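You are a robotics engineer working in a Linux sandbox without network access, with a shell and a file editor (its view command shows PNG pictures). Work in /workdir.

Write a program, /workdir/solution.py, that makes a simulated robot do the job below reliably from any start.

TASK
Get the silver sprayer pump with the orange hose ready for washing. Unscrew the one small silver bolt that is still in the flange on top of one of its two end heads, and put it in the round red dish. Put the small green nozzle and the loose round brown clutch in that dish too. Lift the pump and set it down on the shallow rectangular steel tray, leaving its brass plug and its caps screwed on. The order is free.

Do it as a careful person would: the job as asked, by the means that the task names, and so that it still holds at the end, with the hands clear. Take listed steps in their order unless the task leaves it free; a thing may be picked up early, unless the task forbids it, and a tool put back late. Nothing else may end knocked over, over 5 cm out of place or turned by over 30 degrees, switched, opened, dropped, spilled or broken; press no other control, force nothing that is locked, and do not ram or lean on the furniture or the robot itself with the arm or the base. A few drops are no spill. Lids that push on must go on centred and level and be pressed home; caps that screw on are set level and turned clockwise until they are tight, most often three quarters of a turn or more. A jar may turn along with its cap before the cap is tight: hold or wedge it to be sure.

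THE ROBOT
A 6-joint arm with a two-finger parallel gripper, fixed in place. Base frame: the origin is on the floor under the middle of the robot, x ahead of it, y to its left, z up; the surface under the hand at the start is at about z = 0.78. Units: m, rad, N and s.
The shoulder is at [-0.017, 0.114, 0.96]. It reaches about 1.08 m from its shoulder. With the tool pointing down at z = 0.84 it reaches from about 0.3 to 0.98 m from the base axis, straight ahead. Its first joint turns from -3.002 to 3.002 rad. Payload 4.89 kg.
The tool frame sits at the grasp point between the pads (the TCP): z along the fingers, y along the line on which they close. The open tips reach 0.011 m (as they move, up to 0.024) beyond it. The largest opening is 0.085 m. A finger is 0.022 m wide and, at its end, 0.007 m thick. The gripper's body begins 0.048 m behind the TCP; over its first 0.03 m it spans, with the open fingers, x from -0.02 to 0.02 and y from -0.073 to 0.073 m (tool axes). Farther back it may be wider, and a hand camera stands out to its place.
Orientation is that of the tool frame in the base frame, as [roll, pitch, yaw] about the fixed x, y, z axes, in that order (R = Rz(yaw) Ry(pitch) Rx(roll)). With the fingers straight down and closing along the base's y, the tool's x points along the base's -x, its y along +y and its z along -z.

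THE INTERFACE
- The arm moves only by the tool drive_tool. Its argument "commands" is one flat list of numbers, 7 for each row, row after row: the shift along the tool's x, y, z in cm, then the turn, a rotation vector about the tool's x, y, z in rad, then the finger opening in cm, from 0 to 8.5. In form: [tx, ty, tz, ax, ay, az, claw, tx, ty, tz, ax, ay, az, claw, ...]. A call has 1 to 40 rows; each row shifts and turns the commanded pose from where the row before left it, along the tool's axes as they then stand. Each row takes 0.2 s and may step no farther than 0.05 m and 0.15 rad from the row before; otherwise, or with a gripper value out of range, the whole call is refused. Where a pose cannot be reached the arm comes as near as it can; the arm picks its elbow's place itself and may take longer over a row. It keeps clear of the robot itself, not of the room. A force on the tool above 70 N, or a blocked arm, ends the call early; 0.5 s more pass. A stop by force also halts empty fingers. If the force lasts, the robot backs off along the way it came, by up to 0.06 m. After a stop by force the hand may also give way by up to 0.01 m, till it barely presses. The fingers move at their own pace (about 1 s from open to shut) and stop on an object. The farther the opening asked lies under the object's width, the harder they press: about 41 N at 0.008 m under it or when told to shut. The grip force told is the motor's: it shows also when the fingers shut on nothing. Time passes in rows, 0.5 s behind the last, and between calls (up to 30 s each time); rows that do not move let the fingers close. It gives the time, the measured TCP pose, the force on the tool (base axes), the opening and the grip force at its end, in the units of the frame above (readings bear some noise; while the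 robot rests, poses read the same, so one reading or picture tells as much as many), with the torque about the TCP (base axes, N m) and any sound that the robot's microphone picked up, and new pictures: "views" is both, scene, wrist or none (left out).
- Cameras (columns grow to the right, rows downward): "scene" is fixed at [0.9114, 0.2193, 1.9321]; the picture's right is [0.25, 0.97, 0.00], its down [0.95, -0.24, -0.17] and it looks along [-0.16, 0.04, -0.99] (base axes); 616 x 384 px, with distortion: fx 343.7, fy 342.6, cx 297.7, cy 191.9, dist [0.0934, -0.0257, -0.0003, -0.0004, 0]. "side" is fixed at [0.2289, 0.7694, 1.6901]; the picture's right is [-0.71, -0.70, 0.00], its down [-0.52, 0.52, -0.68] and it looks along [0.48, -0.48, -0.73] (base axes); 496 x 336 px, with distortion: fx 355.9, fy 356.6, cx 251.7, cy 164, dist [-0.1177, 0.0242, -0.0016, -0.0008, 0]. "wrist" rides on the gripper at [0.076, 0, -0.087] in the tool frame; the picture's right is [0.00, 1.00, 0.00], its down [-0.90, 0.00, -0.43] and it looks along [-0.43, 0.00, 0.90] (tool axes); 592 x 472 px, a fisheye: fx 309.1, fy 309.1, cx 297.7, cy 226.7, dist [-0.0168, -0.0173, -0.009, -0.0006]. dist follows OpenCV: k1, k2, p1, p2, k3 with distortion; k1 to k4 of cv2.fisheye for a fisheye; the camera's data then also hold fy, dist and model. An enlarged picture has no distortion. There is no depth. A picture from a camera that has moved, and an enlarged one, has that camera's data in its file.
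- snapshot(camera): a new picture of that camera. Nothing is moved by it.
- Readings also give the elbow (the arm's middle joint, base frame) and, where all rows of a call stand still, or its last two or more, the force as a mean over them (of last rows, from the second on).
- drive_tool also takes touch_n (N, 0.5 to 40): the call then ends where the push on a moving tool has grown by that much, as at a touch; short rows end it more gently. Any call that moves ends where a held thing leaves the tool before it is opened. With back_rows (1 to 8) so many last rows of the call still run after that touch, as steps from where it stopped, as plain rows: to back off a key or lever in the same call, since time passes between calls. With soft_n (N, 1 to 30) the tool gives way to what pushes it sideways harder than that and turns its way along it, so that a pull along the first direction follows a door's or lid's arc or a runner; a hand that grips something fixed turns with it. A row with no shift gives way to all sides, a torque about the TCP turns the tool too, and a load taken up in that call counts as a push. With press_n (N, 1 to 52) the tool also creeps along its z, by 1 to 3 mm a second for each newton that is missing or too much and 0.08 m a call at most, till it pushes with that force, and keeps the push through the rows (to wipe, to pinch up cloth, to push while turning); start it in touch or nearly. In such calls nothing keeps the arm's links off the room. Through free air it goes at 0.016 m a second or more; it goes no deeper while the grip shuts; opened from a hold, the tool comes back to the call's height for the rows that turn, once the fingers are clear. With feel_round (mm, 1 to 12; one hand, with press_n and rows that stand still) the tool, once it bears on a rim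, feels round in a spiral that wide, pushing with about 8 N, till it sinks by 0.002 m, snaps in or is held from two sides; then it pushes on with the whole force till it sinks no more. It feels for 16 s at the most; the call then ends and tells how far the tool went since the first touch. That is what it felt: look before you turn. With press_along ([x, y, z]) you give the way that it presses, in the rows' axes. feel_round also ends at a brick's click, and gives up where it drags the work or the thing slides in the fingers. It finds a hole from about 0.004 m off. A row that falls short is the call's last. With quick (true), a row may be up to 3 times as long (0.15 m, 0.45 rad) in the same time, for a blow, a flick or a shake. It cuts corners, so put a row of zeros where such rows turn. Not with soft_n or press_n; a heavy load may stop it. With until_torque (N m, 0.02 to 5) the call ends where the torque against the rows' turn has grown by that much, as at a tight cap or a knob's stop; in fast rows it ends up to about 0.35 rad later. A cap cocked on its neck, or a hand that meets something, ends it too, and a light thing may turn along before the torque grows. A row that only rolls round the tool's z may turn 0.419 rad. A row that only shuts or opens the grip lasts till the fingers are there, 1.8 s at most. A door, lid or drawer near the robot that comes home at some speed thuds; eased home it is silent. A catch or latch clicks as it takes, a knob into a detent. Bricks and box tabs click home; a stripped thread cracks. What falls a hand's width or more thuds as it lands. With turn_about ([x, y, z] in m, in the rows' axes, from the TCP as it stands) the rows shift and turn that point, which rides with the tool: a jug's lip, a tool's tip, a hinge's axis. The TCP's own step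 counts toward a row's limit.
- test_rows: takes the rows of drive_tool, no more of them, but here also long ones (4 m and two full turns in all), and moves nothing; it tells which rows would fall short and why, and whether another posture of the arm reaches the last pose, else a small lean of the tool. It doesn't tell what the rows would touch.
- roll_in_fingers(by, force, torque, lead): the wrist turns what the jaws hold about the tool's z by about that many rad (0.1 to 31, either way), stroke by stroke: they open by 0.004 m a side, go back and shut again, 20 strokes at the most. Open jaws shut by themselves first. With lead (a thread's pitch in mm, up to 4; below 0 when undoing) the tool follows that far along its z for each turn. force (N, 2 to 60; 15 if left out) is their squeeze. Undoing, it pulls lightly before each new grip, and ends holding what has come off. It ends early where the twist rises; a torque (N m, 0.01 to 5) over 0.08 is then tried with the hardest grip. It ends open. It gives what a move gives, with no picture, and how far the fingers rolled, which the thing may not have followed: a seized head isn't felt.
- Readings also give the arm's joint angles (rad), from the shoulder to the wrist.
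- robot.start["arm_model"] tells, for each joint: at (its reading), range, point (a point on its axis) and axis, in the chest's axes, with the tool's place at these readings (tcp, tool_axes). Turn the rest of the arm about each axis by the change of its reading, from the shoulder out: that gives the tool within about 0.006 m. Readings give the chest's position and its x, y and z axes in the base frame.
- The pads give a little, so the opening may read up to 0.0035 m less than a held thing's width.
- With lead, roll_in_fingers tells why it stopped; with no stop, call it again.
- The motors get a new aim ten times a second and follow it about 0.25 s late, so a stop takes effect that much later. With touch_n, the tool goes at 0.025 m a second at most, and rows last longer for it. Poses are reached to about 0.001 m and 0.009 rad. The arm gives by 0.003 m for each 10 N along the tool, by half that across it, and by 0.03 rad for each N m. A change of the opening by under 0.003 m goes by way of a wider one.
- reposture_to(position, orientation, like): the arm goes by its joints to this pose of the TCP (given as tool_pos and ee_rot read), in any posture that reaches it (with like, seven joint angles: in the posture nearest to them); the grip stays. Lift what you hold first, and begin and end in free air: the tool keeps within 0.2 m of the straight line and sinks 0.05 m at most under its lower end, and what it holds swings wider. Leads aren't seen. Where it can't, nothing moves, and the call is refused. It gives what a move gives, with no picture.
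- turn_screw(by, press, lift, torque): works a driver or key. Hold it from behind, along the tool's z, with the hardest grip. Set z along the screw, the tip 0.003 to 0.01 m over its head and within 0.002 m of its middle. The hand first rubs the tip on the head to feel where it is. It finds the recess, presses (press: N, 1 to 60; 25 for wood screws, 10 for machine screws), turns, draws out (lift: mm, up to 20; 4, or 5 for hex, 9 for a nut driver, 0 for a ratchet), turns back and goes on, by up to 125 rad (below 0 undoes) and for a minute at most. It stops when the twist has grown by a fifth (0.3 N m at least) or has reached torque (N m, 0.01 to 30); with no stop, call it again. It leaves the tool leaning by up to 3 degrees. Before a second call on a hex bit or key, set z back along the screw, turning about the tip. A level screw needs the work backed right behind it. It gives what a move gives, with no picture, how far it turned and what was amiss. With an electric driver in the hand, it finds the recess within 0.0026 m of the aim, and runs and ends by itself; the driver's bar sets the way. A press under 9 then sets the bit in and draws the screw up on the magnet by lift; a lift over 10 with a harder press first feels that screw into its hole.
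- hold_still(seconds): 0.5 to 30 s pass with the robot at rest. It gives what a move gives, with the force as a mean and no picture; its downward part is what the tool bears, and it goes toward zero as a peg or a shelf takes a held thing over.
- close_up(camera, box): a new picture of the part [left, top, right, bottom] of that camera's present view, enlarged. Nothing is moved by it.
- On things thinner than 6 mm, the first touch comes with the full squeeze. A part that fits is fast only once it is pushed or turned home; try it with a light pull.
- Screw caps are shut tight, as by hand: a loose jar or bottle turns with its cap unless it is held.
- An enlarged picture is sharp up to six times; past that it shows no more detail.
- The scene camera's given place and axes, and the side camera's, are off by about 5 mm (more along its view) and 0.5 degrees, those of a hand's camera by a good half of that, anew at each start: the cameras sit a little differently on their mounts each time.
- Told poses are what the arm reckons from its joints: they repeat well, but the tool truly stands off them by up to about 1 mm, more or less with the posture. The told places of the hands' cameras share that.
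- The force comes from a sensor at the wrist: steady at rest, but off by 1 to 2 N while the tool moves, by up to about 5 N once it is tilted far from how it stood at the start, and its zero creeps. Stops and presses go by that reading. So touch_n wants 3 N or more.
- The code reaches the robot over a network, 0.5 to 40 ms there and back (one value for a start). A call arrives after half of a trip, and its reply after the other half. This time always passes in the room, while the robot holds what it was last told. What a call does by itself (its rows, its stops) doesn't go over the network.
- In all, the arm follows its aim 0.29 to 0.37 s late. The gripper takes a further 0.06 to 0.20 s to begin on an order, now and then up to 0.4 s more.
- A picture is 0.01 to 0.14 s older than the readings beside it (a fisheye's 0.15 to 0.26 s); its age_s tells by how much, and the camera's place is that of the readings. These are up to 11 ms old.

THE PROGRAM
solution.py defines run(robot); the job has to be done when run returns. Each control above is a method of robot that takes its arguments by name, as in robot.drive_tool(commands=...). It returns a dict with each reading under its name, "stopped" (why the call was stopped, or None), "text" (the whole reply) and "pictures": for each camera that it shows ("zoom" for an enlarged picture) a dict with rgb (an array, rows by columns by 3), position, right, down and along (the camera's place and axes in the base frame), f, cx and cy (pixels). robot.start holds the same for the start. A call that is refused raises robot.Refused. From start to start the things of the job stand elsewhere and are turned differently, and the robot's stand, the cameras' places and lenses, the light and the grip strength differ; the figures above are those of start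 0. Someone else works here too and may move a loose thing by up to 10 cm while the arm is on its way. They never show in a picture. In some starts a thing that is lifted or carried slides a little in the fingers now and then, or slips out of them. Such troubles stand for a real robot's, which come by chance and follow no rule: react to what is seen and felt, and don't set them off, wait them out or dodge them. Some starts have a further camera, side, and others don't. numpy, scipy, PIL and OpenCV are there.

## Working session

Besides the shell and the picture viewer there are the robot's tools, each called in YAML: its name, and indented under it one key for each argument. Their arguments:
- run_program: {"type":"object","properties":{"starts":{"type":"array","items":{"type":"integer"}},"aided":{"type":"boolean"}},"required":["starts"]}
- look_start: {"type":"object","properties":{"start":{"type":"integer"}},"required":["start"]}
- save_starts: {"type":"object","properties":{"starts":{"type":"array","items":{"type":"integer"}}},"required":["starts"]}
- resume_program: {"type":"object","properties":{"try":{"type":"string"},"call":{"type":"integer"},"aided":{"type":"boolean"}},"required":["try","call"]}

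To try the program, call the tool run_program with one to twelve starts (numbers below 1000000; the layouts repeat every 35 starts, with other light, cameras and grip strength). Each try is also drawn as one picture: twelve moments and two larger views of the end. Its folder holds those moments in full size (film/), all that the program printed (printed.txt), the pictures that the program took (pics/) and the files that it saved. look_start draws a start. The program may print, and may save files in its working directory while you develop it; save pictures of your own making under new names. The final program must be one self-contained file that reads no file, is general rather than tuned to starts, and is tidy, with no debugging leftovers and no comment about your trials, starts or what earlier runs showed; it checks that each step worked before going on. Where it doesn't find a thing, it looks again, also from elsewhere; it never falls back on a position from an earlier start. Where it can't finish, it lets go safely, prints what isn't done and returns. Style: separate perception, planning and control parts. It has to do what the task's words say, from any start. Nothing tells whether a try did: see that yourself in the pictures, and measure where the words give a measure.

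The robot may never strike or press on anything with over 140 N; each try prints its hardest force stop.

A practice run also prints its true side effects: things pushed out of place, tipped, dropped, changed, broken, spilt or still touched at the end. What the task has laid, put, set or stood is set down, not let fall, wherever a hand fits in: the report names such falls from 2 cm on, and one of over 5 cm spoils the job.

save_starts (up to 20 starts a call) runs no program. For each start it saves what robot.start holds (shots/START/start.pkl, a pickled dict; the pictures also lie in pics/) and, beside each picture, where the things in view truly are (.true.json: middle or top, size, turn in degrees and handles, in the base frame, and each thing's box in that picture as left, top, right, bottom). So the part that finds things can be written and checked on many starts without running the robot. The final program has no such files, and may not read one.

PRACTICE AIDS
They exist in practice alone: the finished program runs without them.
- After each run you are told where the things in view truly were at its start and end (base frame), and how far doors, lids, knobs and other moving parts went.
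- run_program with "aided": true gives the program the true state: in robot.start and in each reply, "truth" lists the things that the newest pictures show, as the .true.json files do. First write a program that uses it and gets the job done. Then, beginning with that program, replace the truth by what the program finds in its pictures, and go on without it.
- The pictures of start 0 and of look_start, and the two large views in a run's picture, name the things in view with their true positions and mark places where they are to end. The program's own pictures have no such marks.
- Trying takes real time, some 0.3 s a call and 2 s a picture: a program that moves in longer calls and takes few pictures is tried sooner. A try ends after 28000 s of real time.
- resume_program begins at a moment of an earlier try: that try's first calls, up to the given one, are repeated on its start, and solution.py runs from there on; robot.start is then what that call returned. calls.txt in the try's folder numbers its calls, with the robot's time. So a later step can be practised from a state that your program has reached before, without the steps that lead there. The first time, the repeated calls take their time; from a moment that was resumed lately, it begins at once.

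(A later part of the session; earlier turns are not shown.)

```bash
cd /workdir; mkdir -p dev v; cat > dev/list.py <<'E'
import json,pickle,glob
import numpy as np
for s in range(40):
    d=pickle.load(open(f'shots/{s}/start.pkl','rb'))
    T={}
    for f in glob.glob(f'shots/{s}/pics/*.true.json'):
        for t in json.load(open(f))['things']: T[t['name']]=t
    print(s,d['tool_pos'],list(d['pictures']), np.round(d['pictures']['scene']['position'],2), d['pictures']['scene']['f'], d['chest position'])
    for n,t in T.items():
        if n in('clutch drum','clutch rotor'): continue
        print('    ',n,t['centre'],t.get('size'),t.get('yaw'),t.get('tilt'),t.get('foot_top_z'))
E
python3 dev/list.py
```

```text
0 [0.4166, 0.402, 1.1184] ['scene', 'wrist', 'side'] [0.91 0.22 1.93] 343.7 [-0.0, 0.0002, 0.9601]
     red tank lid [0.989, 0.058, 0.794] [0.16, 0.158, 0.028] 54.0 0 [0.78, 0.808]
     sprayer pump [0.77, 0.525, 0.825] [0.294, 0.178, 0.09] -82.0 0 [0.78, 0.87]
     steel parts tray [0.45, 0.28, 0.791] [0.19, 0.136, 0.022] -90.0 0 [0.78, 0.802]
     loose clutch [0.646, 0.37, 0.785] [0.051, 0.048, 0.011] -90.0 0 [0.78, 0.791]
     short T-spanner [0.544, 0.56, 0.786] [0.153, 0.124, 0.017] 18.0 2 [0.775, 0.797]
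     stripped engine [0.451, 0.747, 0.844] [0.214, 0.219, 0.128] -90.0 0 [0.78, 0.908]
1 [0.2432, 0.4401, 1.0967] ['scene', 'wrist', 'side'] [ 0.88 -0.05  1.93] 319.2 [-0.0001, -0.0, 0.96]
     red tank lid [1.081, 0.044, 0.794] [0.16, 0.158, 0.028] 96.0 0 [0.78, 0.808]
     sprayer pump [0.769, 0.475, 0.825] [0.294, 0.178, 0.09] -82.0 0 [0.78, 0.87]
     steel parts tray [0.45, 0.23, 0.791] [0.19, 0.136, 0.022] -90.0 0 [0.78, 0.802]
     loose clutch [0.646, 0.321, 0.785] [0.051, 0.048, 0.011] -90.0 0 [0.78, 0.791]
     primer bulb [0.395, 0.738, 0.873] None None None None
     stripped engine [0.451, 0.697, 0.844] [0.214, 0.219, 0.128] -90.0 0 [0.78, 0.908]
     choke lever [0.437, 0.771, 0.893] None None None None
     short T-spanner [0.544, 0.51, 0.786] [0.153, 0.124, 0.017] 18.0 2 [0.775, 0.797]
2 [0.5419, 0.1441, 1.0669] ['scene', 'wrist', 'side'] [0.96 0.33 1.78] 437.3 [0.0001, -0.0, 0.96]
     green nozzle [0.644, 0.36, 0.784] [0.018, 0.009, 0.009] -158.0 23 [0.778, 0.79]
     red tank lid [0.89, 0.212, 0.794] [0.16, 0.158, 0.028] -177.0 0 [0.78, 0.808]
     sprayer pump [0.77, 0.475, 0.825] [0.294, 0.178, 0.09] -82.0 0 [0.78, 0.87]
     steel parts tray [0.45, 0.23, 0.791] [0.19, 0.136, 0.022] -90.0 0 [0.78, 0.802]
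     loose clutch [0.646, 0.32, 0.785] [0.051, 0.048, 0.011] -90.0 0 [0.78, 0.791]
     small screwdriver [0.595, 0.049, 0.786] [0.128, 0.012, 0.011] 162.0 0 [0.78, 0.791]
     blue rag [0.72, 0.067, 0.793] None None None None
     4.5 mm T-handle hex key [0.666, -0.032, 0.785] [0.094, 0.064, 0.014] -80.0 3 [0.776, 0.795]
     long T-spanner [0.702, -0.014, 0.796] [0.255, 0.184, 0.017] 16.0 5 [0.776, 0.816]
     3 mm T-handle hex key [0.822, -0.03, 0.787] [0.124, 0.064, 0.014] -98.0 0 [0.78, 0.794]
     10 mm spanner [0.729, 0.332, 0.783] [0.148, 0.023, 0.006] -92.0 0 [0.78, 0.786]
     4 mm T-handle hex key [0.794, -0.009, 0.785] [0.133, 0.064, 0.014] -86.0 2 [0.775, 0.795]
     steel pin [0.8, 0.034, 0.789] [0.056, 0.004, 0.004] -172.0 23 [0.779, 0.798]
     grease cup [0.775, 0.381, 0.833] [0.025, 0.025, 0.015] 98.0 90 [0.82, 0.845]
     long socket screw [0.859, 0.192, 0.788] [0.01, 0.01, 0.037] 105.0 86 [0.78, 0.795]
3 [0.3718, 0.2576, 1.1162] ['scene', 'wrist', 'side'] [1.04 0.36 1.89] 514.4 [-0.0001, 0.0001, 0.9599]
     green nozzle [0.644, 0.31, 0.784] [0.018, 0.009, 0.009] -158.0 23 [0.778, 0.79]
     red tank lid [1.048, -0.02, 0.794] [0.16, 0.158, 0.028] 89.0 0 [0.78, 0.808]
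     sprayer pump [0.77, 0.425, 0.825] [0.294, 0.178, 0.09] -82.0 0 [0.78, 0.87]
     steel parts tray [0.45, 0.18, 0.791] [0.19, 0.136, 0.022] -90.0 0 [0.78, 0.802]
     loose clutch [0.646, 0.27, 0.785] [0.051, 0.048, 0.011] -90.0 0 [0.78, 0.791]
     short T-spanner [0.544, 0.46, 0.786] [0.153, 0.124, 0.017] 18.0 2 [0.775, 0.797]
4 [0.552, 0.0958, 1.033] ['scene', 'wrist', 'side'] [0.85 0.42 1.89] 450.3 [-0.0, -0.0, 0.9602]
     green nozzle [0.644, 0.41, 0.784] [0.018, 0.009, 0.009] -158.0 23 [0.778, 0.79]
     red tank lid [0.966, 0.105, 0.794] [0.16, 0.158, 0.028] -95.0 0 [0.78, 0.808]
     sprayer pump [0.77, 0.525, 0.825] [0.294, 0.178, 0.09] -82.0 0 [0.78, 0.87]
     steel parts tray [0.45, 0.28, 0.791] [0.19, 0.136, 0.022] -90.0 0 [0.78, 0.802]
     loose clutch [0.646, 0.37, 0.785] [0.051, 0.048, 0.011] -90.0 0 [0.78, 0.791]
     small screwdriver [0.595, 0.099, 0.786] [0.128, 0.012, 0.011] 162.0 0 [0.78, 0.791]
     4.5 mm T-handle hex key [0.666, 0.018, 0.785] [0.094, 0.064, 0.014] -80.0 3 [0.776, 0.795]
     long T-spanner [0.702, 0.036, 0.796] [0.255, 0.184, 0.017] 16.0 5 [0.776, 0.816]
     blue rag [0.72, 0.117, 0.793] None None None None
     3 mm T-handle hex key [0.822, 0.02, 0.787] [0.124, 0.064, 0.014] -98.0 0 [0.78, 0.794]
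     4 mm T-handle hex key [0.794, 0.041, 0.785] [0.133, 0.064, 0.014] -86.0 2 [0.775, 0.795]
     steel pin [0.8, 0.084, 0.789] [0.056, 0.004, 0.004] -172.0 23 [0.779, 0.798]
     green screwdriver [0.755, -0.264, 0.941] [0.13, 0.014, 0.013] -58.0 0 [0.934, 0.947]
     yellow screwdriver [0.888, -0.19, 0.943] [0.162, 0.018, 0.017] -59.0 0 [0.934, 0.951]
     cleaning brush [0.806, -0.245, 0.94] [0.16, 0.046, 0.012] 122.0 0 [0.934, 0.946]
5 [0.3836, 0.39, 1.024] ['scene', 'wrist', 'side'] [0.72 0.21 1.96] 514.4 [0.0, 0.0, 0.9602]
     green nozzle [0.644, 0.41, 0.784] [0.018, 0.009, 0.009] -158.0 23 [0.778, 0.79]
     red tank lid [1.038, 0.051, 0.794] [0.16, 0.158, 0.028] -71.0 0 [0.78, 0.808]
     sprayer pump [0.77, 0.525, 0.825] [0.294, 0.178, 0.09] -82.0 0 [0.78, 0.87]
     steel parts tray [0.45, 0.28, 0.791] [0.19, 0.136, 0.022] -90.0 0 [0.78, 0.802]
     loose clutch [0.646, 0.37, 0.785] [0.051, 0.048, 0.011] -90.0 0 [0.78, 0.791]
     short T-spanner [0.544, 0.56, 0.786] [0.153, 0.124, 0.017] 18.0 2 [0.775, 0.797]
     stripped engine [0.451, 0.747, 0.844] [0.214, 0.219, 0.128] -90.0 0 [0.78, 0.908]
     10 mm spanner [0.729, 0.382, 0.783] [0.148, 0.023, 0.006] -92.0 0 [0.78, 0.786]
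     primer bulb [0.395, 0.787, 0.873] None None None None
     grease cup [0.775, 0.431, 0.833] [0.025, 0.025, 0.015] 98.0 90 [0.82, 0.845]
     small screwdriver [0.595, 0.099, 0.786] [0.128, 0.012, 0.011] 162.0 0 [0.78, 0.791]
6 [0.547, 0.0145, 1.1236] ['scene', 'wrist', 'side'] [0.82 0.38 1.96] 370.7 [-0.0, -0.0, 0.9601]
     green nozzle [0.644, 0.41, 0.784] [0.018, 0.009, 0.009] -158.0 23 [0.778, 0.79]
     red tank lid [1.029, 0.078, 0.794] [0.16, 0.158, 0.028] -133.0 0 [0.78, 0.808]
     sprayer pump [0.77, 0.525, 0.825] [0.294, 0.178, 0.09] -82.0 0 [0.78, 0.87]
     steel parts tray [0.45, 0.28, 0.791] [0.19, 0.136, 0.022] -90.0 0 [0.78, 0.802]
     loose clutch [0.646, 0.37, 0.785] [0.051, 0.048, 0.011] -90.0 0 [0.78, 0.791]
     long T-spanner [0.702, 0.036, 0.796] [0.255, 0.184, 0.017] 16.0 5 [0.776, 0.816]
     small screwdriver [0.595, 0.099, 0.786] [0.128, 0.012, 0.011] 162.0 0 [0.78, 0.791]
     4.5 mm T-handle hex key [0.666, 0.018, 0.785] [0.094, 0.064, 0.014] -80.0 3 [0.776, 0.795]
     green screwdriver [0.755, -0.264, 0.941] [0.13, 0.014, 0.013] -58.0 0 [0.934, 0.947]
     3 mm T-handle hex key [0.714, 0.002, 0.787] [0.109, 0.064, 0.014] -117.0 0 [0.78, 0.794]
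     blue rag [0.72, 0.117, 0.793] None None None None
     cleaning brush [0.806, -0.245, 0.94] [0.16, 0.046, 0.012] 122.0 0 [0.934, 0.946]
     19 mm plug spanner [0.834, -0.208, 0.945] [0.136, 0.023, 0.026] -59.0 30 [0.928, 0.963]
     yellow screwdriver [0.888, -0.19, 0.943] [0.162, 0.018, 0.017] -59.0 0 [0.934, 0.951]
     teal screwdriver [0.906, -0.177, 0.943] [0.155, 0.018, 0.017] -57.0 0 [0.934, 0.951]
     tool tray [0.831, -0.235, 0.942] [0.196, 0.224, 0.028] -58.0 0 [0.928, 0.956]
7 [0.6054, -0.0125, 1.0768] ['scene', 'wrist', 'side'] [1.05 0.24 1.88] 462.9 [0.0, -0.0001, 0.9599]
     green nozzle [0.644, 0.31, 0.784] [0.018, 0.009, 0.009] -158.0 23 [0.778, 0.79]
     red tank lid [0.995, -0.047, 0.794] [0.16, 0.158, 0.028] 3.0 0 [0.78, 0.808]
     sprayer pump [0.77, 0.425, 0.825] [0.294, 0.178, 0.09] -82.0 0 [0.78, 0.87]
     steel parts tray [0.45, 0.18, 0.791] [0.19, 0.136, 0.022] -90.0 0 [0.78, 0.802]
     loose clutch [0.646, 0.27, 0.785] [0.051, 0.048, 0.011] -90.0 0 [0.78, 0.791]
     small screwdriver [0.595, -0.001, 0.786] [0.128, 0.012, 0.011] 162.0 0 [0.78, 0.791]
     long T-spanner [0.702, -0.064, 0.796] [0.255, 0.184, 0.017] 16.0 5 [0.776, 0.816]
     4.5 mm T-handle hex key [0.666, -0.082, 0.785] [0.094, 0.064, 0.014] -80.0 3 [0.776, 0.795]
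     blue rag [0.72, 0.017, 0.793] None None None None
     3 mm T-handle hex key [0.822, -0.08, 0.787] [0.124, 0.064, 0.014] -98.0 0 [0.78, 0.794]
     4 mm T-handle hex key [0.794, -0.059, 0.785] [0.133, 0.064, 0.014] -86.0 2 [0.775, 0.795]
     steel pin [0.8, -0.016, 0.789] [0.056, 0.004, 0.004] -172.0 23 [0.779, 0.798]
     green screwdriver [0.755, -0.364, 0.941] [0.13, 0.014, 0.013] -58.0 0 [0.934, 0.947]
     yellow screwdriver [0.888, -0.29, 0.943] [0.162, 0.018, 0.017] -59.0 0 [0.934, 0.951]
     teal screwdriver [0.906, -0.277, 0.943] [0.155, 0.018, 0.017] -57.0 0 [0.934, 0.951]
8 [0.534, 0.1696, 1.0249] ['scene', 'wrist', 'side'] [0.99 0.38 1.91] 514.4 [0.0001, -0.0, 0.9599]
     green nozzle [0.644, 0.36, 0.784] [0.018, 0.009, 0.009] -158.0 23 [0.778, 0.79]
     red tank lid [0.996, 0.015, 0.794] [0.16, 0.158, 0.028] -64.0 0 [0.78, 0.808]
     sprayer pump [0.77, 0.475, 0.825] [0.294, 0.178, 0.09] -82.0 0 [0.78, 0.87]
     steel parts tray [0.45, 0.23, 0.791] [0.19, 0.136, 0.022] -90.0 0 [0.78, 0.802]
     loose clutch [0.646, 0.32, 0.785] [0.051, 0.048, 0.011] -90.0 0 [0.78, 0.791]
     small screwdriver [0.595, 0.049, 0.786] [0.128, 0.012, 0.011] 162.0 0 [0.78, 0.791]
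     blue rag [0.72, 0.067, 0.793] None None None None
     4.5 mm T-handle hex key [0.666, -0.032, 0.785] [0.094, 0.064, 0.014] -80.0 3 [0.776, 0.795]
     long T-spanner [0.702, -0.014, 0.796] [0.255, 0.184, 0.017] 16.0 5 [0.776, 0.816]
     10 mm spanner [0.729, 0.332, 0.783] [0.148, 0.023, 0.006] -92.0 0 [0.78, 0.786]
     3 mm T-handle hex key [0.714, -0.048, 0.787] [0.109, 0.064, 0.014] -117.0 0 [0.78, 0.794]
     grease cup [0.775, 0.381, 0.833] [0.025, 0.025, 0.015] 98.0 90 [0.82, 0.845]
     4 mm T-handle hex key [0.794, -0.009, 0.785] [0.133, 0.064, 0.014] -86.0 2 [0.775, 0.795]
     steel pin [0.8, 0.034, 0.789] [0.056, 0.004, 0.004] -172.0 23 [0.779, 0.798]
     head bolt [0.843, 0.363, 0.853] [0.012, 0.01, 0.017] -82.0 0 [0.844, 0.861]
9 [0.5332, 0.172, 1.0549] ['scene', 'wrist', 'side'] [0.67 0.62 1.89] 393.0 [-0.0001, 0.0001, 0.9599]
     green nozzle [0.644, 0.36, 0.784] [0.018, 0.009, 0.009] -158.0 23 [0.778, 0.79]
     red tank lid [1.044, 0.045, 0.794] [0.16, 0.158, 0.028] 83.0 0 [0.78, 0.808]
     sprayer pump [0.77, 0.475, 0.825] [0.294, 0.178, 0.09] -82.0 0 [0.78, 0.87]
     steel parts tray [0.45, 0.23, 0.791] [0.19, 0.136, 0.022] -90.0 0 [0.78, 0.802]
     loose clutch [0.646, 0.32, 0.785] [0.051, 0.048, 0.011] -90.0 0 [0.78, 0.791]
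     small screwdriver [0.595, 0.049, 0.786] [0.128, 0.012, 0.011] 162.0 0 [0.78, 0.791]
     blue rag [0.72, 0.067, 0.793] None None None None
     4.5 mm T-handle hex key [0.666, -0.032, 0.785] [0.094, 0.064, 0.014] -80.0 3 [0.776, 0.795]
     long T-spanner [0.702, -0.014, 0.796] [0.255, 0.184, 0.017] 16.0 5 [0.776, 0.816]
     10 mm spanner [0.729, 0.332, 0.783] [0.148, 0.023, 0.006] -92.0 0 [0.78, 0.786]
     3 mm T-handle hex key [0.822, -0.03, 0.787] [0.124, 0.064, 0.014] -98.0 0 [0.78, 0.794]
     grease cup [0.775, 0.381, 0.833] [0.025, 0.025, 0.015] 98.0 90 [0.82, 0.845]
     4 mm T-handle hex key [0.794, -0.009, 0.785] [0.133, 0.064, 0.014] -86.0 2 [0.775, 0.795]
     steel pin [0.8, 0.034, 0.789] [0.056, 0.004, 0.004] -172.0 23 [0.779, 0.798]
10 [0.503, -0.0893, 1.0601] ['scene', 'wrist', 'side'] [0.9  0.08 1.91] 395.4 [0.0, -0.0001, 0.96]
     green nozzle [0.644, 0.36, 0.784] [0.018, 0.009, 0.009] -158.0 23 [0.778, 0.79]
     red tank lid [0.993, 0.024, 0.794] [0.16, 0.158, 0.028] -35.0 0 [0.78, 0.808]
     sprayer pump [0.769, 0.475, 0.825] [0.294, 0.178, 0.09] -82.0 0 [0.78, 0.87]
     steel parts tray [0.45, 0.23, 0.791] [0.19, 0.136, 0.022] -90.0 0 [0.78, 0.802]
     loose clutch [0.646, 0.321, 0.785] [0.051, 0.048, 0.011] -90.0 0 [0.78, 0.791]
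     long T-spanner [0.702, -0.014, 0.796] [0.255, 0.184, 0.017] 16.0 5 [0.776, 0.816]
     small screwdriver [0.595, 0.049, 0.786] [0.128, 0.012, 0.011] 162.0 0 [0.78, 0.791]
     4.5 mm T-handle hex key [0.666, -0.032, 0.785] [0.094, 0.064, 0.014] -80.0 3 [0.776, 0.795]
     green screwdriver [0.755, -0.314, 0.941] [0.13, 0.014, 0.013] -58.0 0 [0.934, 0.947]
     3 mm T-handle hex key [0.714, -0.048, 0.787] [0.109, 0.064, 0.014] -117.0 0 [0.78, 0.794]
     cleaning brush [0.806, -0.294, 0.94] [0.16, 0.046, 0.012] 122.0 0 [0.934, 0.946]
     blue rag [0.72, 0.067, 0.793] None None None None
     19 mm plug spanner [0.834, -0.258, 0.945] [0.136, 0.023, 0.026] -59.0 30 [0.928, 0.963]
     24 mm spanner [0.48, -0.372, 0.787] [0.294, 0.055, 0.014] -88.0 0 [0.78, 0.794]
     yellow screwdriver [0.888, -0.24, 0.943] [0.162, 0.018, 0.017] -59.0 0 [0.934, 0.951]
     tool tray [0.831, -0.285, 0.942] [0.196, 0.224, 0.028] -58.0 0 [0.928, 0.956]
11 [0.3096, 0.4056, 1.116] ['scene', 'wrist', 'side'] [0.92 0.52 1.92] 514.4 [0.0001, 0.0001, 0.96]
     green nozzle [0.644, 0.36, 0.784] [0.018, 0.009, 0.009] -158.0 23 [0.778, 0.79]
     red tank lid [1.012, 0.019, 0.794] [0.16, 0.158, 0.028] 22.0 0 [0.78, 0.808]
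     sprayer pump [0.77, 0.475, 0.825] [0.294, 0.178, 0.09] -82.0 0 [0.78, 0.87]
     steel parts tray [0.45, 0.23, 0.791] [0.19, 0.136, 0.022] -90.0 0 [0.78, 0.802]
     loose clutch [0.646, 0.32, 0.785] [0.051, 0.048, 0.011] -90.0 0 [0.78, 0.791]
     short T-spanner [0.544, 0.51, 0.786] [0.153, 0.124, 0.017] 18.0 2 [0.775, 0.797]
     stripped engine [0.451, 0.697, 0.844] [0.214, 0.219, 0.128] -90.0 0 [0.78, 0.908]
     primer bulb [0.395, 0.737, 0.873] None None None None
     choke lever [0.437, 0.771, 0.893] None None None None
12 [0.5871, 0.066, 1.1102] ['scene', 'wrist', 'side'] [0.84 0.37 1.9 ] 469.2 [-0.0001, -0.0001, 0.96]
     green nozzle [0.644, 0.36, 0.784] [0.018, 0.009, 0.009] -158.0 23 [0.778, 0.79]
     red tank lid [0.957, 0.03, 0.794] [0.16, 0.158, 0.028] 0.0 0 [0.78, 0.808]
     sprayer pump [0.77, 0.475, 0.825] [0.294, 0.178, 0.09] -82.0 0 [0.78, 0.87]
     steel parts tray [0.45, 0.23, 0.791] [0.19, 0.136, 0.022] -90.0 0 [0.78, 0.802]
     loose clutch [0.646, 0.32, 0.785] [0.051, 0.048, 0.011] -90.0 0 [0.78, 0.791]
     small screwdriver [0.595, 0.049, 0.786] [0.128, 0.012, 0.011] 162.0 0 [0.78, 0.791]
     4.5 mm T-handle hex key [0.666, -0.032, 0.785] [0.094, 0.064, 0.014] -80.0 3 [0.776, 0.795]
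     long T-spanner [0.702, -0.014, 0.796] [0.255, 0.184, 0.017] 16.0 5 [0.776, 0.816]
     blue rag [0.72, 0.067, 0.793] None None None None
     3 mm T-handle hex key [0.822, -0.03, 0.787] [0.124, 0.064, 0.014] -98.0 0 [0.78, 0.794]
     4 mm T-handle hex key [0.794, -0.009, 0.785] [0.133, 0.064, 0.014] -86.0 2 [0.775, 0.795]
     steel pin [0.8, 0.034, 0.789] [0.056, 0.004, 0.004] -172.0 23 [0.779, 0.798]
     green screwdriver [0.755, -0.314, 0.941] [0.13, 0.014, 0.013] -58.0 0 [0.934, 0.947]
     yellow screwdriver [0.888, -0.24, 0.943] [0.162, 0.018, 0.017] -59.0 0 [0.934, 0.951]
     teal screwdriver [0.906, -0.227, 0.943] [0.155, 0.018, 0.017] -57.0 0 [0.934, 0.951]
13 [0.4775, 0.4001, 1.0964] ['scene', 'wrist', 'side'] [1.07 0.32 1.87] 514.4 [0.0001, -0.0001, 0.9601]
     green nozzle [0.644, 0.31, 0.784] [0.018, 0.009, 0.009] -158.0 23 [0.778, 0.79]
< truncated lines 177-364 >
...9, 0.009] -158.0 23 [0.778, 0.79]
     red tank lid [0.999, 0.022, 0.794] [0.16, 0.158, 0.028] 47.0 0 [0.78, 0.808]
     sprayer pump [0.77, 0.475, 0.825] [0.294, 0.178, 0.09] -82.0 0 [0.78, 0.87]
     steel parts tray [0.45, 0.23, 0.791] [0.19, 0.136, 0.022] -90.0 0 [0.78, 0.802]
     loose clutch [0.646, 0.32, 0.785] [0.051, 0.048, 0.011] -90.0 0 [0.78, 0.791]
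     short T-spanner [0.544, 0.51, 0.786] [0.153, 0.124, 0.017] 18.0 2 [0.775, 0.797]
     stripped engine [0.451, 0.697, 0.844] [0.214, 0.219, 0.128] -90.0 0 [0.78, 0.908]
     primer bulb [0.395, 0.737, 0.873] None None None None
     choke lever [0.437, 0.771, 0.893] None None None None
     black-hooded engine [0.679, 0.686, 0.87] [0.142, 0.167, 0.18] -90.0 0 [0.779, 0.96]
     valve cover [0.693, 0.593, 0.787] [0.026, 0.056, 0.015] -70.0 0 [0.78, 0.795]
     grease cup [0.749, 0.567, 0.833] [0.025, 0.025, 0.015] 98.0 90 [0.82, 0.845]
     square timber block [0.615, 0.712, 0.798] [0.04, 0.036, 0.036] -90.0 0 [0.78, 0.816]
28 [0.5715, 0.108, 1.0953] ['scene', 'wrist', 'side'] [0.51 0.57 1.77] 460.0 [-0.0001, 0.0001, 0.96]
     green nozzle [0.644, 0.31, 0.784] [0.018, 0.009, 0.009] -158.0 23 [0.778, 0.79]
     red tank lid [0.856, 0.164, 0.794] [0.16, 0.158, 0.028] 1.0 0 [0.78, 0.808]
     sprayer pump [0.77, 0.425, 0.825] [0.294, 0.178, 0.09] -82.0 0 [0.78, 0.87]
     steel parts tray [0.45, 0.18, 0.791] [0.19, 0.136, 0.022] -90.0 0 [0.78, 0.802]
     loose clutch [0.646, 0.27, 0.785] [0.051, 0.048, 0.011] -90.0 0 [0.78, 0.791]
     small screwdriver [0.595, -0.001, 0.786] [0.128, 0.012, 0.011] 162.0 0 [0.78, 0.791]
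     blue rag [0.72, 0.017, 0.793] None None None None
     4.5 mm T-handle hex key [0.666, -0.082, 0.785] [0.094, 0.064, 0.014] -80.0 3 [0.776, 0.795]
     long T-spanner [0.702, -0.064, 0.796] [0.255, 0.184, 0.017] 16.0 5 [0.776, 0.816]
     3 mm T-handle hex key [0.714, -0.098, 0.787] [0.109, 0.064, 0.014] -117.0 0 [0.78, 0.794]
     10 mm spanner [0.729, 0.282, 0.783] [0.148, 0.023, 0.006] -92.0 0 [0.78, 0.786]
     stubby screw [0.808, 0.167, 0.789] [0.01, 0.009, 0.011] -149.0 90 [0.782, 0.795]
     head bolt [0.817, 0.146, 0.789] [0.012, 0.01, 0.017] -16.0 81 [0.78, 0.797]
     4 mm T-handle hex key [0.794, -0.059, 0.785] [0.133, 0.064, 0.014] -86.0 2 [0.775, 0.795]
     grease cup [0.775, 0.331, 0.833] [0.025, 0.025, 0.015] 98.0 90 [0.82, 0.845]
     steel pin [0.8, -0.016, 0.789] [0.056, 0.004, 0.004] -172.0 23 [0.779, 0.798]
29 [0.5379, 0.1141, 1.0237] ['scene', 'wrist', 'side'] [0.93 0.35 1.92] 514.4 [-0.0001, -0.0001, 0.9599]
     green nozzle [0.644, 0.36, 0.784] [0.018, 0.009, 0.009] -158.0 23 [0.778, 0.79]
     red tank lid [0.992, 0.002, 0.794] [0.16, 0.158, 0.028] -105.0 0 [0.78, 0.808]
     sprayer pump [0.77, 0.475, 0.825] [0.294, 0.178, 0.09] -82.0 0 [0.78, 0.87]
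     steel parts tray [0.45, 0.23, 0.791] [0.19, 0.136, 0.022] -90.0 0 [0.78, 0.802]
     loose clutch [0.646, 0.32, 0.785] [0.051, 0.048, 0.011] -90.0 0 [0.78, 0.791]
     small screwdriver [0.595, 0.049, 0.786] [0.128, 0.012, 0.011] 162.0 0 [0.78, 0.791]
     4.5 mm T-handle hex key [0.666, -0.032, 0.785] [0.094, 0.064, 0.014] -80.0 3 [0.776, 0.795]
     blue rag [0.72, 0.067, 0.793] None None None None
     long T-spanner [0.702, -0.014, 0.796] [0.255, 0.184, 0.017] 16.0 5 [0.776, 0.816]
     3 mm T-handle hex key [0.822, -0.03, 0.787] [0.124, 0.064, 0.014] -98.0 0 [0.78, 0.794]
     4 mm T-handle hex key [0.794, -0.009, 0.785] [0.133, 0.064, 0.014] -86.0 2 [0.775, 0.795]
     steel pin [0.8, 0.034, 0.789] [0.056, 0.004, 0.004] -172.0 23 [0.779, 0.798]
     10 mm spanner [0.729, 0.332, 0.783] [0.148, 0.023, 0.006] -92.0 0 [0.78, 0.786]
     grease cup [0.775, 0.381, 0.833] [0.025, 0.025, 0.015] 98.0 90 [0.82, 0.845]
     head bolt [0.843, 0.363, 0.853] [0.012, 0.01, 0.017] -82.0 0 [0.844, 0.861]
30 [0.3493, 0.3901, 1.0592] ['scene', 'wrist', 'side'] [0.82 0.54 1.94] 401.2 [-0.0, 0.0, 0.96]
     red tank lid [1.028, 0.061, 0.794] [0.16, 0.158, 0.028] -154.0 0 [0.78, 0.808]
     sprayer pump [0.77, 0.525, 0.825] [0.294, 0.178, 0.09] -82.0 0 [0.78, 0.87]
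     steel parts tray [0.45, 0.28, 0.791] [0.19, 0.136, 0.022] -90.0 0 [0.78, 0.802]
     loose clutch [0.646, 0.37, 0.785] [0.051, 0.048, 0.011] -90.0 0 [0.78, 0.791]
     short T-spanner [0.544, 0.56, 0.786] [0.153, 0.124, 0.017] 18.0 2 [0.775, 0.797]
     stripped engine [0.451, 0.747, 0.844] [0.214, 0.219, 0.128] -90.0 0 [0.78, 0.908]
     primer bulb [0.395, 0.787, 0.873] None None None None
31 [0.2531, 0.4083, 1.0679] ['scene', 'wrist', 'side'] [0.61 0.16 1.98] 503.1 [0.0, -0.0001, 0.96]
     green nozzle [0.644, 0.36, 0.784] [0.018, 0.009, 0.009] -158.0 23 [0.778, 0.79]
     red tank lid [1.004, 0.019, 0.794] [0.16, 0.158, 0.028] 143.0 0 [0.78, 0.808]
     sprayer pump [0.77, 0.475, 0.825] [0.294, 0.178, 0.09] -82.0 0 [0.78, 0.87]
     steel parts tray [0.45, 0.23, 0.791] [0.19, 0.136, 0.022] -90.0 0 [0.78, 0.802]
     loose clutch [0.646, 0.32, 0.785] [0.051, 0.048, 0.011] -90.0 0 [0.78, 0.791]
     primer bulb [0.395, 0.737, 0.873] None None None None
     stripped engine [0.451, 0.697, 0.844] [0.214, 0.219, 0.128] -90.0 0 [0.78, 0.908]
     short T-spanner [0.544, 0.51, 0.786] [0.153, 0.124, 0.017] 18.0 2 [0.775, 0.797]
     choke lever [0.437, 0.771, 0.893] None None None None
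32 [0.6119, -0.1862, 1.0576] ['scene', 'wrist', 'side'] [0.95 0.01 1.74] 422.2 [0.0001, -0.0001, 0.9599]
     green nozzle [0.644, 0.31, 0.784] [0.018, 0.009, 0.009] -158.0 23 [0.778, 0.79]
     red tank lid [0.886, 0.172, 0.794] [0.16, 0.158, 0.028] -178.0 0 [0.78, 0.808]
     sprayer pump [0.77, 0.425, 0.825] [0.294, 0.178, 0.09] -82.0 0 [0.78, 0.87]
     steel parts tray [0.45, 0.18, 0.791] [0.19, 0.136, 0.022] -90.0 0 [0.78, 0.802]
     loose clutch [0.646, 0.27, 0.785] [0.051, 0.048, 0.011] -90.0 0 [0.78, 0.791]
     green screwdriver [0.755, -0.364, 0.941] [0.13, 0.014, 0.013] -58.0 0 [0.934, 0.947]
     cleaning brush [0.806, -0.345, 0.94] [0.16, 0.046, 0.012] 122.0 0 [0.934, 0.946]
     19 mm plug spanner [0.834, -0.308, 0.945] [0.136, 0.023, 0.026] -59.0 30 [0.928, 0.963]
     yellow screwdriver [0.888, -0.29, 0.943] [0.162, 0.018, 0.017] -59.0 0 [0.934, 0.951]
     tool tray [0.831, -0.335, 0.942] [0.196, 0.224, 0.028] -58.0 0 [0.928, 0.956]
     long T-spanner [0.702, -0.064, 0.796] [0.255, 0.184, 0.017] 16.0 5 [0.776, 0.816]
     teal screwdriver [0.906, -0.277, 0.943] [0.155, 0.018, 0.017] -57.0 0 [0.934, 0.951]
     4.5 mm T-handle hex key [0.666, -0.082, 0.785] [0.094, 0.064, 0.014] -80.0 3 [0.776, 0.795]
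     12 mm spanner [0.868, -0.303, 0.938] [0.161, 0.028, 0.007] -58.0 0 [0.934, 0.941]
     3 mm T-handle hex key [0.714, -0.098, 0.787] [0.109, 0.064, 0.014] -117.0 0 [0.78, 0.794]
     small screwdriver [0.595, -0.001, 0.786] [0.128, 0.012, 0.011] 162.0 0 [0.78, 0.791]
33 [0.4588, 0.1994, 1.0793] ['scene', 'wrist', 'side'] [0.96 0.48 1.92] 514.4 [0.0, 0.0001, 0.9602]
     green nozzle [0.644, 0.36, 0.784] [0.018, 0.009, 0.009] -158.0 23 [0.778, 0.79]
     red tank lid [1.041, 0.023, 0.794] [0.16, 0.158, 0.028] 133.0 0 [0.78, 0.808]
     sprayer pump [0.769, 0.475, 0.825] [0.294, 0.178, 0.09] -82.0 0 [0.78, 0.87]
     steel parts tray [0.45, 0.23, 0.791] [0.19, 0.136, 0.022] -90.0 0 [0.78, 0.802]
     loose clutch [0.646, 0.321, 0.785] [0.051, 0.048, 0.011] -90.0 0 [0.78, 0.791]
     small screwdriver [0.595, 0.049, 0.786] [0.128, 0.012, 0.011] 162.0 0 [0.78, 0.791]
     4.5 mm T-handle hex key [0.666, -0.032, 0.785] [0.094, 0.064, 0.014] -80.0 3 [0.776, 0.795]
     blue rag [0.72, 0.067, 0.793] None None None None
     long T-spanner [0.702, -0.014, 0.796] [0.255, 0.184, 0.017] 16.0 5 [0.776, 0.816]
     10 mm spanner [0.729, 0.333, 0.783] [0.148, 0.023, 0.006] -92.0 0 [0.78, 0.786]
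     short T-spanner [0.544, 0.51, 0.786] [0.153, 0.124, 0.017] 18.0 2 [0.775, 0.797]
     grease cup [0.775, 0.381, 0.833] [0.025, 0.025, 0.015] 98.0 90 [0.82, 0.845]
34 [0.3863, 0.3359, 1.0489] ['scene', 'wrist', 'side'] [1.04 0.37 1.9 ] 514.4 [0.0001, 0.0001, 0.96]
     green nozzle [0.644, 0.36, 0.784] [0.018, 0.009, 0.009] -158.0 23 [0.778, 0.79]
     red tank lid [1.022, 0.027, 0.794] [0.16, 0.158, 0.028] -63.0 0 [0.78, 0.808]
     sprayer pump [0.77, 0.475, 0.825] [0.294, 0.178, 0.09] -82.0 0 [0.78, 0.87]
     steel parts tray [0.45, 0.23, 0.791] [0.19, 0.136, 0.022] -90.0 0 [0.78, 0.802]
     loose clutch [0.646, 0.32, 0.785] [0.051, 0.048, 0.011] -90.0 0 [0.78, 0.791]
     short T-spanner [0.544, 0.51, 0.786] [0.153, 0.124, 0.017] 18.0 2 [0.775, 0.797]
     stripped engine [0.451, 0.697, 0.844] [0.214, 0.219, 0.128] -90.0 0 [0.78, 0.908]
     10 mm spanner [0.729, 0.332, 0.783] [0.148, 0.023, 0.006] -92.0 0 [0.78, 0.786]
     primer bulb [0.395, 0.737, 0.873] None None None None
     grease cup [0.775, 0.381, 0.833] [0.025, 0.025, 0.015] 98.0 90 [0.82, 0.845]
35 [0.4963, 0.3116, 1.0529] ['scene', 'wrist', 'side'] [0.52 0.2  1.93] 514.4 [-0.0001, 0.0001, 0.9601]
     green nozzle [0.644, 0.41, 0.784] [0.018, 0.009, 0.009] -158.0 23 [0.778, 0.79]
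     red tank lid [0.989, 0.058, 0.794] [0.16, 0.158, 0.028] 54.0 0 [0.78, 0.808]
     sprayer pump [0.77, 0.525, 0.825] [0.294, 0.178, 0.09] -82.0 0 [0.78, 0.87]
     steel parts tray [0.45, 0.28, 0.791] [0.19, 0.136, 0.022] -90.0 0 [0.78, 0.802]
     loose clutch [0.646, 0.37, 0.785] [0.051, 0.048, 0.011] -90.0 0 [0.78, 0.791]
     10 mm spanner [0.729, 0.382, 0.783] [0.148, 0.023, 0.006] -92.0 0 [0.78, 0.786]
     short T-spanner [0.544, 0.56, 0.786] [0.153, 0.124, 0.017] 18.0 2 [0.775, 0.797]
     small screwdriver [0.595, 0.099, 0.786] [0.128, 0.012, 0.011] 162.0 0 [0.78, 0.791]
     grease cup [0.775, 0.431, 0.833] [0.025, 0.025, 0.015] 98.0 90 [0.82, 0.845]
     blue rag [0.72, 0.117, 0.793] None None None None
     4.5 mm T-handle hex key [0.666, 0.018, 0.785] [0.094, 0.064, 0.014] -80.0 3 [0.776, 0.795]
     head bolt [0.843, 0.413, 0.853] [0.012, 0.01, 0.017] -82.0 0 [0.844, 0.861]
     long T-spanner [0.702, 0.036, 0.796] [0.255, 0.184, 0.017] 16.0 5 [0.776, 0.816]
     drain plug [0.822, 0.532, 0.865] [0.028, 0.024, 0.012] -82.0 0 [0.86, 0.871]
     3 mm T-handle hex key [0.714, 0.002, 0.787] [0.109, 0.064, 0.014] -117.0 0 [0.78, 0.794]
36 [0.6283, -0.1153, 1.1149] ['scene', 'wrist', 'side'] [1.02 0.34 1.9 ] 490.6 [-0.0, -0.0001, 0.96]
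     green nozzle [0.644, 0.36, 0.784] [0.018, 0.009, 0.009] -158.0 23 [0.778, 0.79]
     red tank lid [1.081, 0.044, 0.794] [0.16, 0.158, 0.028] 96.0 0 [0.78, 0.808]
     sprayer pump [0.769, 0.475, 0.825] [0.294, 0.178, 0.09] -82.0 0 [0.78, 0.87]
     steel parts tray [0.45, 0.23, 0.791] [0.19, 0.136, 0.022] -90.0 0 [0.78, 0.802]
     loose clutch [0.646, 0.321, 0.785] [0.051, 0.048, 0.011] -90.0 0 [0.78, 0.791]
     green screwdriver [0.755, -0.314, 0.941] [0.13, 0.014, 0.013] -58.0 0 [0.934, 0.947]
     cleaning brush [0.806, -0.294, 0.94] [0.16, 0.046, 0.012] 122.0 0 [0.934, 0.946]
     19 mm plug spanner [0.834, -0.258, 0.945] [0.136, 0.023, 0.026] -59.0 30 [0.928, 0.963]
     yellow screwdriver [0.888, -0.24, 0.943] [0.162, 0.018, 0.017] -59.0 0 [0.934, 0.951]
     tool tray [0.831, -0.285, 0.942] [0.196, 0.224, 0.028] -58.0 0 [0.928, 0.956]
     teal screwdriver [0.906, -0.227, 0.943] [0.155, 0.018, 0.017] -57.0 0 [0.934, 0.951]
     12 mm spanner [0.868, -0.252, 0.938] [0.161, 0.028, 0.007] -58.0 0 [0.934, 0.941]
     long T-spanner [0.702, -0.014, 0.796] [0.255, 0.184, 0.017] 16.0 5 [0.776, 0.816]
     4.5 mm T-handle hex key [0.666, -0.032, 0.785] [0.094, 0.064, 0.014] -80.0 3 [0.776, 0.795]
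     3 mm T-handle hex key [0.714, -0.048, 0.787] [0.109, 0.064, 0.014] -117.0 0 [0.78, 0.794]
     small screwdriver [0.595, 0.049, 0.786] [0.128, 0.012, 0.011] 162.0 0 [0.78, 0.791]
37 [0.234, 0.3869, 1.1153] ['scene', 'wrist', 'side'] [0.51 0.64 1.83] 465.8 [0.0, 0.0001, 0.9599]
     green nozzle [0.644, 0.36, 0.784] [0.018, 0.009, 0.009] -158.0 23 [0.778, 0.79]
     red tank lid [0.89, 0.212, 0.794] [0.16, 0.158, 0.028] -177.0 0 [0.78, 0.808]
     sprayer pump [0.769, 0.475, 0.825] [0.294, 0.178, 0.09] -82.0 0 [0.78, 0.87]
     steel parts tray [0.45, 0.23, 0.791] [0.19, 0.136, 0.022] -90.0 0 [0.78, 0.802]
     loose clutch [0.646, 0.321, 0.785] [0.051, 0.048, 0.011] -90.0 0 [0.78, 0.791]
38 [0.5249, -0.1938, 1.1207] ['scene', 'wrist', 'side'] [0.72 0.29 1.91] 316.3 [0.0001, -0.0, 0.9601]
     green nozzle [0.644, 0.31, 0.784] [0.018, 0.009, 0.009] -158.0 23 [0.778, 0.79]
     red tank lid [1.048, -0.02, 0.794] [0.16, 0.158, 0.028] 89.0 0 [0.78, 0.808]
     sprayer pump [0.77, 0.425, 0.825] [0.294, 0.178, 0.09] -82.0 0 [0.78, 0.87]
     steel parts tray [0.45, 0.18, 0.791] [0.19, 0.136, 0.022] -90.0 0 [0.78, 0.802]
     loose clutch [0.646, 0.27, 0.785] [0.051, 0.048, 0.011] -90.0 0 [0.78, 0.791]
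     green screwdriver [0.755, -0.364, 0.941] [0.13, 0.014, 0.013] -58.0 0 [0.934, 0.947]
     cleaning brush [0.806, -0.345, 0.94] [0.16, 0.046, 0.012] 122.0 0 [0.934, 0.946]
     19 mm plug spanner [0.834, -0.308, 0.945] [0.136, 0.023, 0.026] -59.0 30 [0.928, 0.963]
     long T-spanner [0.702, -0.064, 0.796] [0.255, 0.184, 0.017] 16.0 5 [0.776, 0.816]
     tool tray [0.831, -0.335, 0.942] [0.196, 0.224, 0.028] -58.0 0 [0.928, 0.956]
     4.5 mm T-handle hex key [0.666, -0.082, 0.785] [0.094, 0.064, 0.014] -80.0 3 [0.776, 0.795]
     yellow screwdriver [0.888, -0.29, 0.943] [0.162, 0.018, 0.017] -59.0 0 [0.934, 0.951]
     small screwdriver [0.595, -0.001, 0.786] [0.128, 0.012, 0.011] 162.0 0 [0.78, 0.791]
     teal screwdriver [0.906, -0.277, 0.943] [0.155, 0.018, 0.017] -57.0 0 [0.934, 0.951]
     12 mm spanner [0.868, -0.303, 0.938] [0.161, 0.028, 0.007] -58.0 0 [0.934, 0.941]
     24 mm spanner [0.48, -0.422, 0.787] [0.294, 0.055, 0.014] -88.0 0 [0.78, 0.794]
39 [0.5145, 0.1737, 1.0717] ['scene', 'wrist', 'side'] [0.8  0.42 1.9 ] 450.4 [0.0, 0.0, 0.9599]
     green nozzle [0.644, 0.41, 0.784] [0.018, 0.009, 0.009] -158.0 23 [0.778, 0.79]
     red tank lid [0.966, 0.105, 0.794] [0.16, 0.158, 0.028] -95.0 0 [0.78, 0.808]
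     sprayer pump [0.769, 0.525, 0.825] [0.294, 0.178, 0.09] -82.0 0 [0.78, 0.87]
     steel parts tray [0.45, 0.28, 0.791] [0.19, 0.136, 0.022] -90.0 0 [0.78, 0.802]
     loose clutch [0.646, 0.371, 0.785] [0.051, 0.048, 0.011] -90.0 0 [0.78, 0.791]
     small screwdriver [0.595, 0.099, 0.786] [0.128, 0.012, 0.011] 162.0 0 [0.78, 0.791]
     4.5 mm T-handle hex key [0.666, 0.018, 0.785] [0.094, 0.064, 0.014] -80.0 3 [0.776, 0.795]
     blue rag [0.72, 0.117, 0.793] None None None None
     long T-spanner [0.702, 0.036, 0.796] [0.255, 0.184, 0.017] 16.0 5 [0.776, 0.816]
     3 mm T-handle hex key [0.822, 0.02, 0.787] [0.124, 0.064, 0.014] -98.0 0 [0.78, 0.794]
     4 mm T-handle hex key [0.794, 0.041, 0.785] [0.133, 0.064, 0.014] -86.0 2 [0.775, 0.795]
     steel pin [0.8, 0.084, 0.789] [0.056, 0.004, 0.004] -172.0 23 [0.779, 0.798]
     10 mm spanner [0.729, 0.383, 0.783] [0.148, 0.023, 0.006] -92.0 0 [0.78, 0.786]
     grease cup [0.775, 0.431, 0.833] [0.025, 0.025, 0.015] 98.0 90 [0.82, 0.845]
```

```bash
cd /workdir; cat > dev/mont.py <<'E'
import pickle,cv2,numpy as np
for g in range(4):
    ims=[]
    for s in range(g*9,g*9+9):
        d=pickle.load(open(f'shots/{s}/start.pkl','rb'))
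        im=d['pictures']['scene']['rgb'].copy()
        cv2.putText(im,str(s),(5,25),0,0.8,(255,255,0),2)
        ims.append(im)
    M=np.vstack([np.hstack(ims[i*3:i*3+3]) for i in range(3)])
    cv2.imwrite(f'v/m{g}.png',M[...,::-1])
E
python3 dev/mont.py
```

```text
(no output)
```

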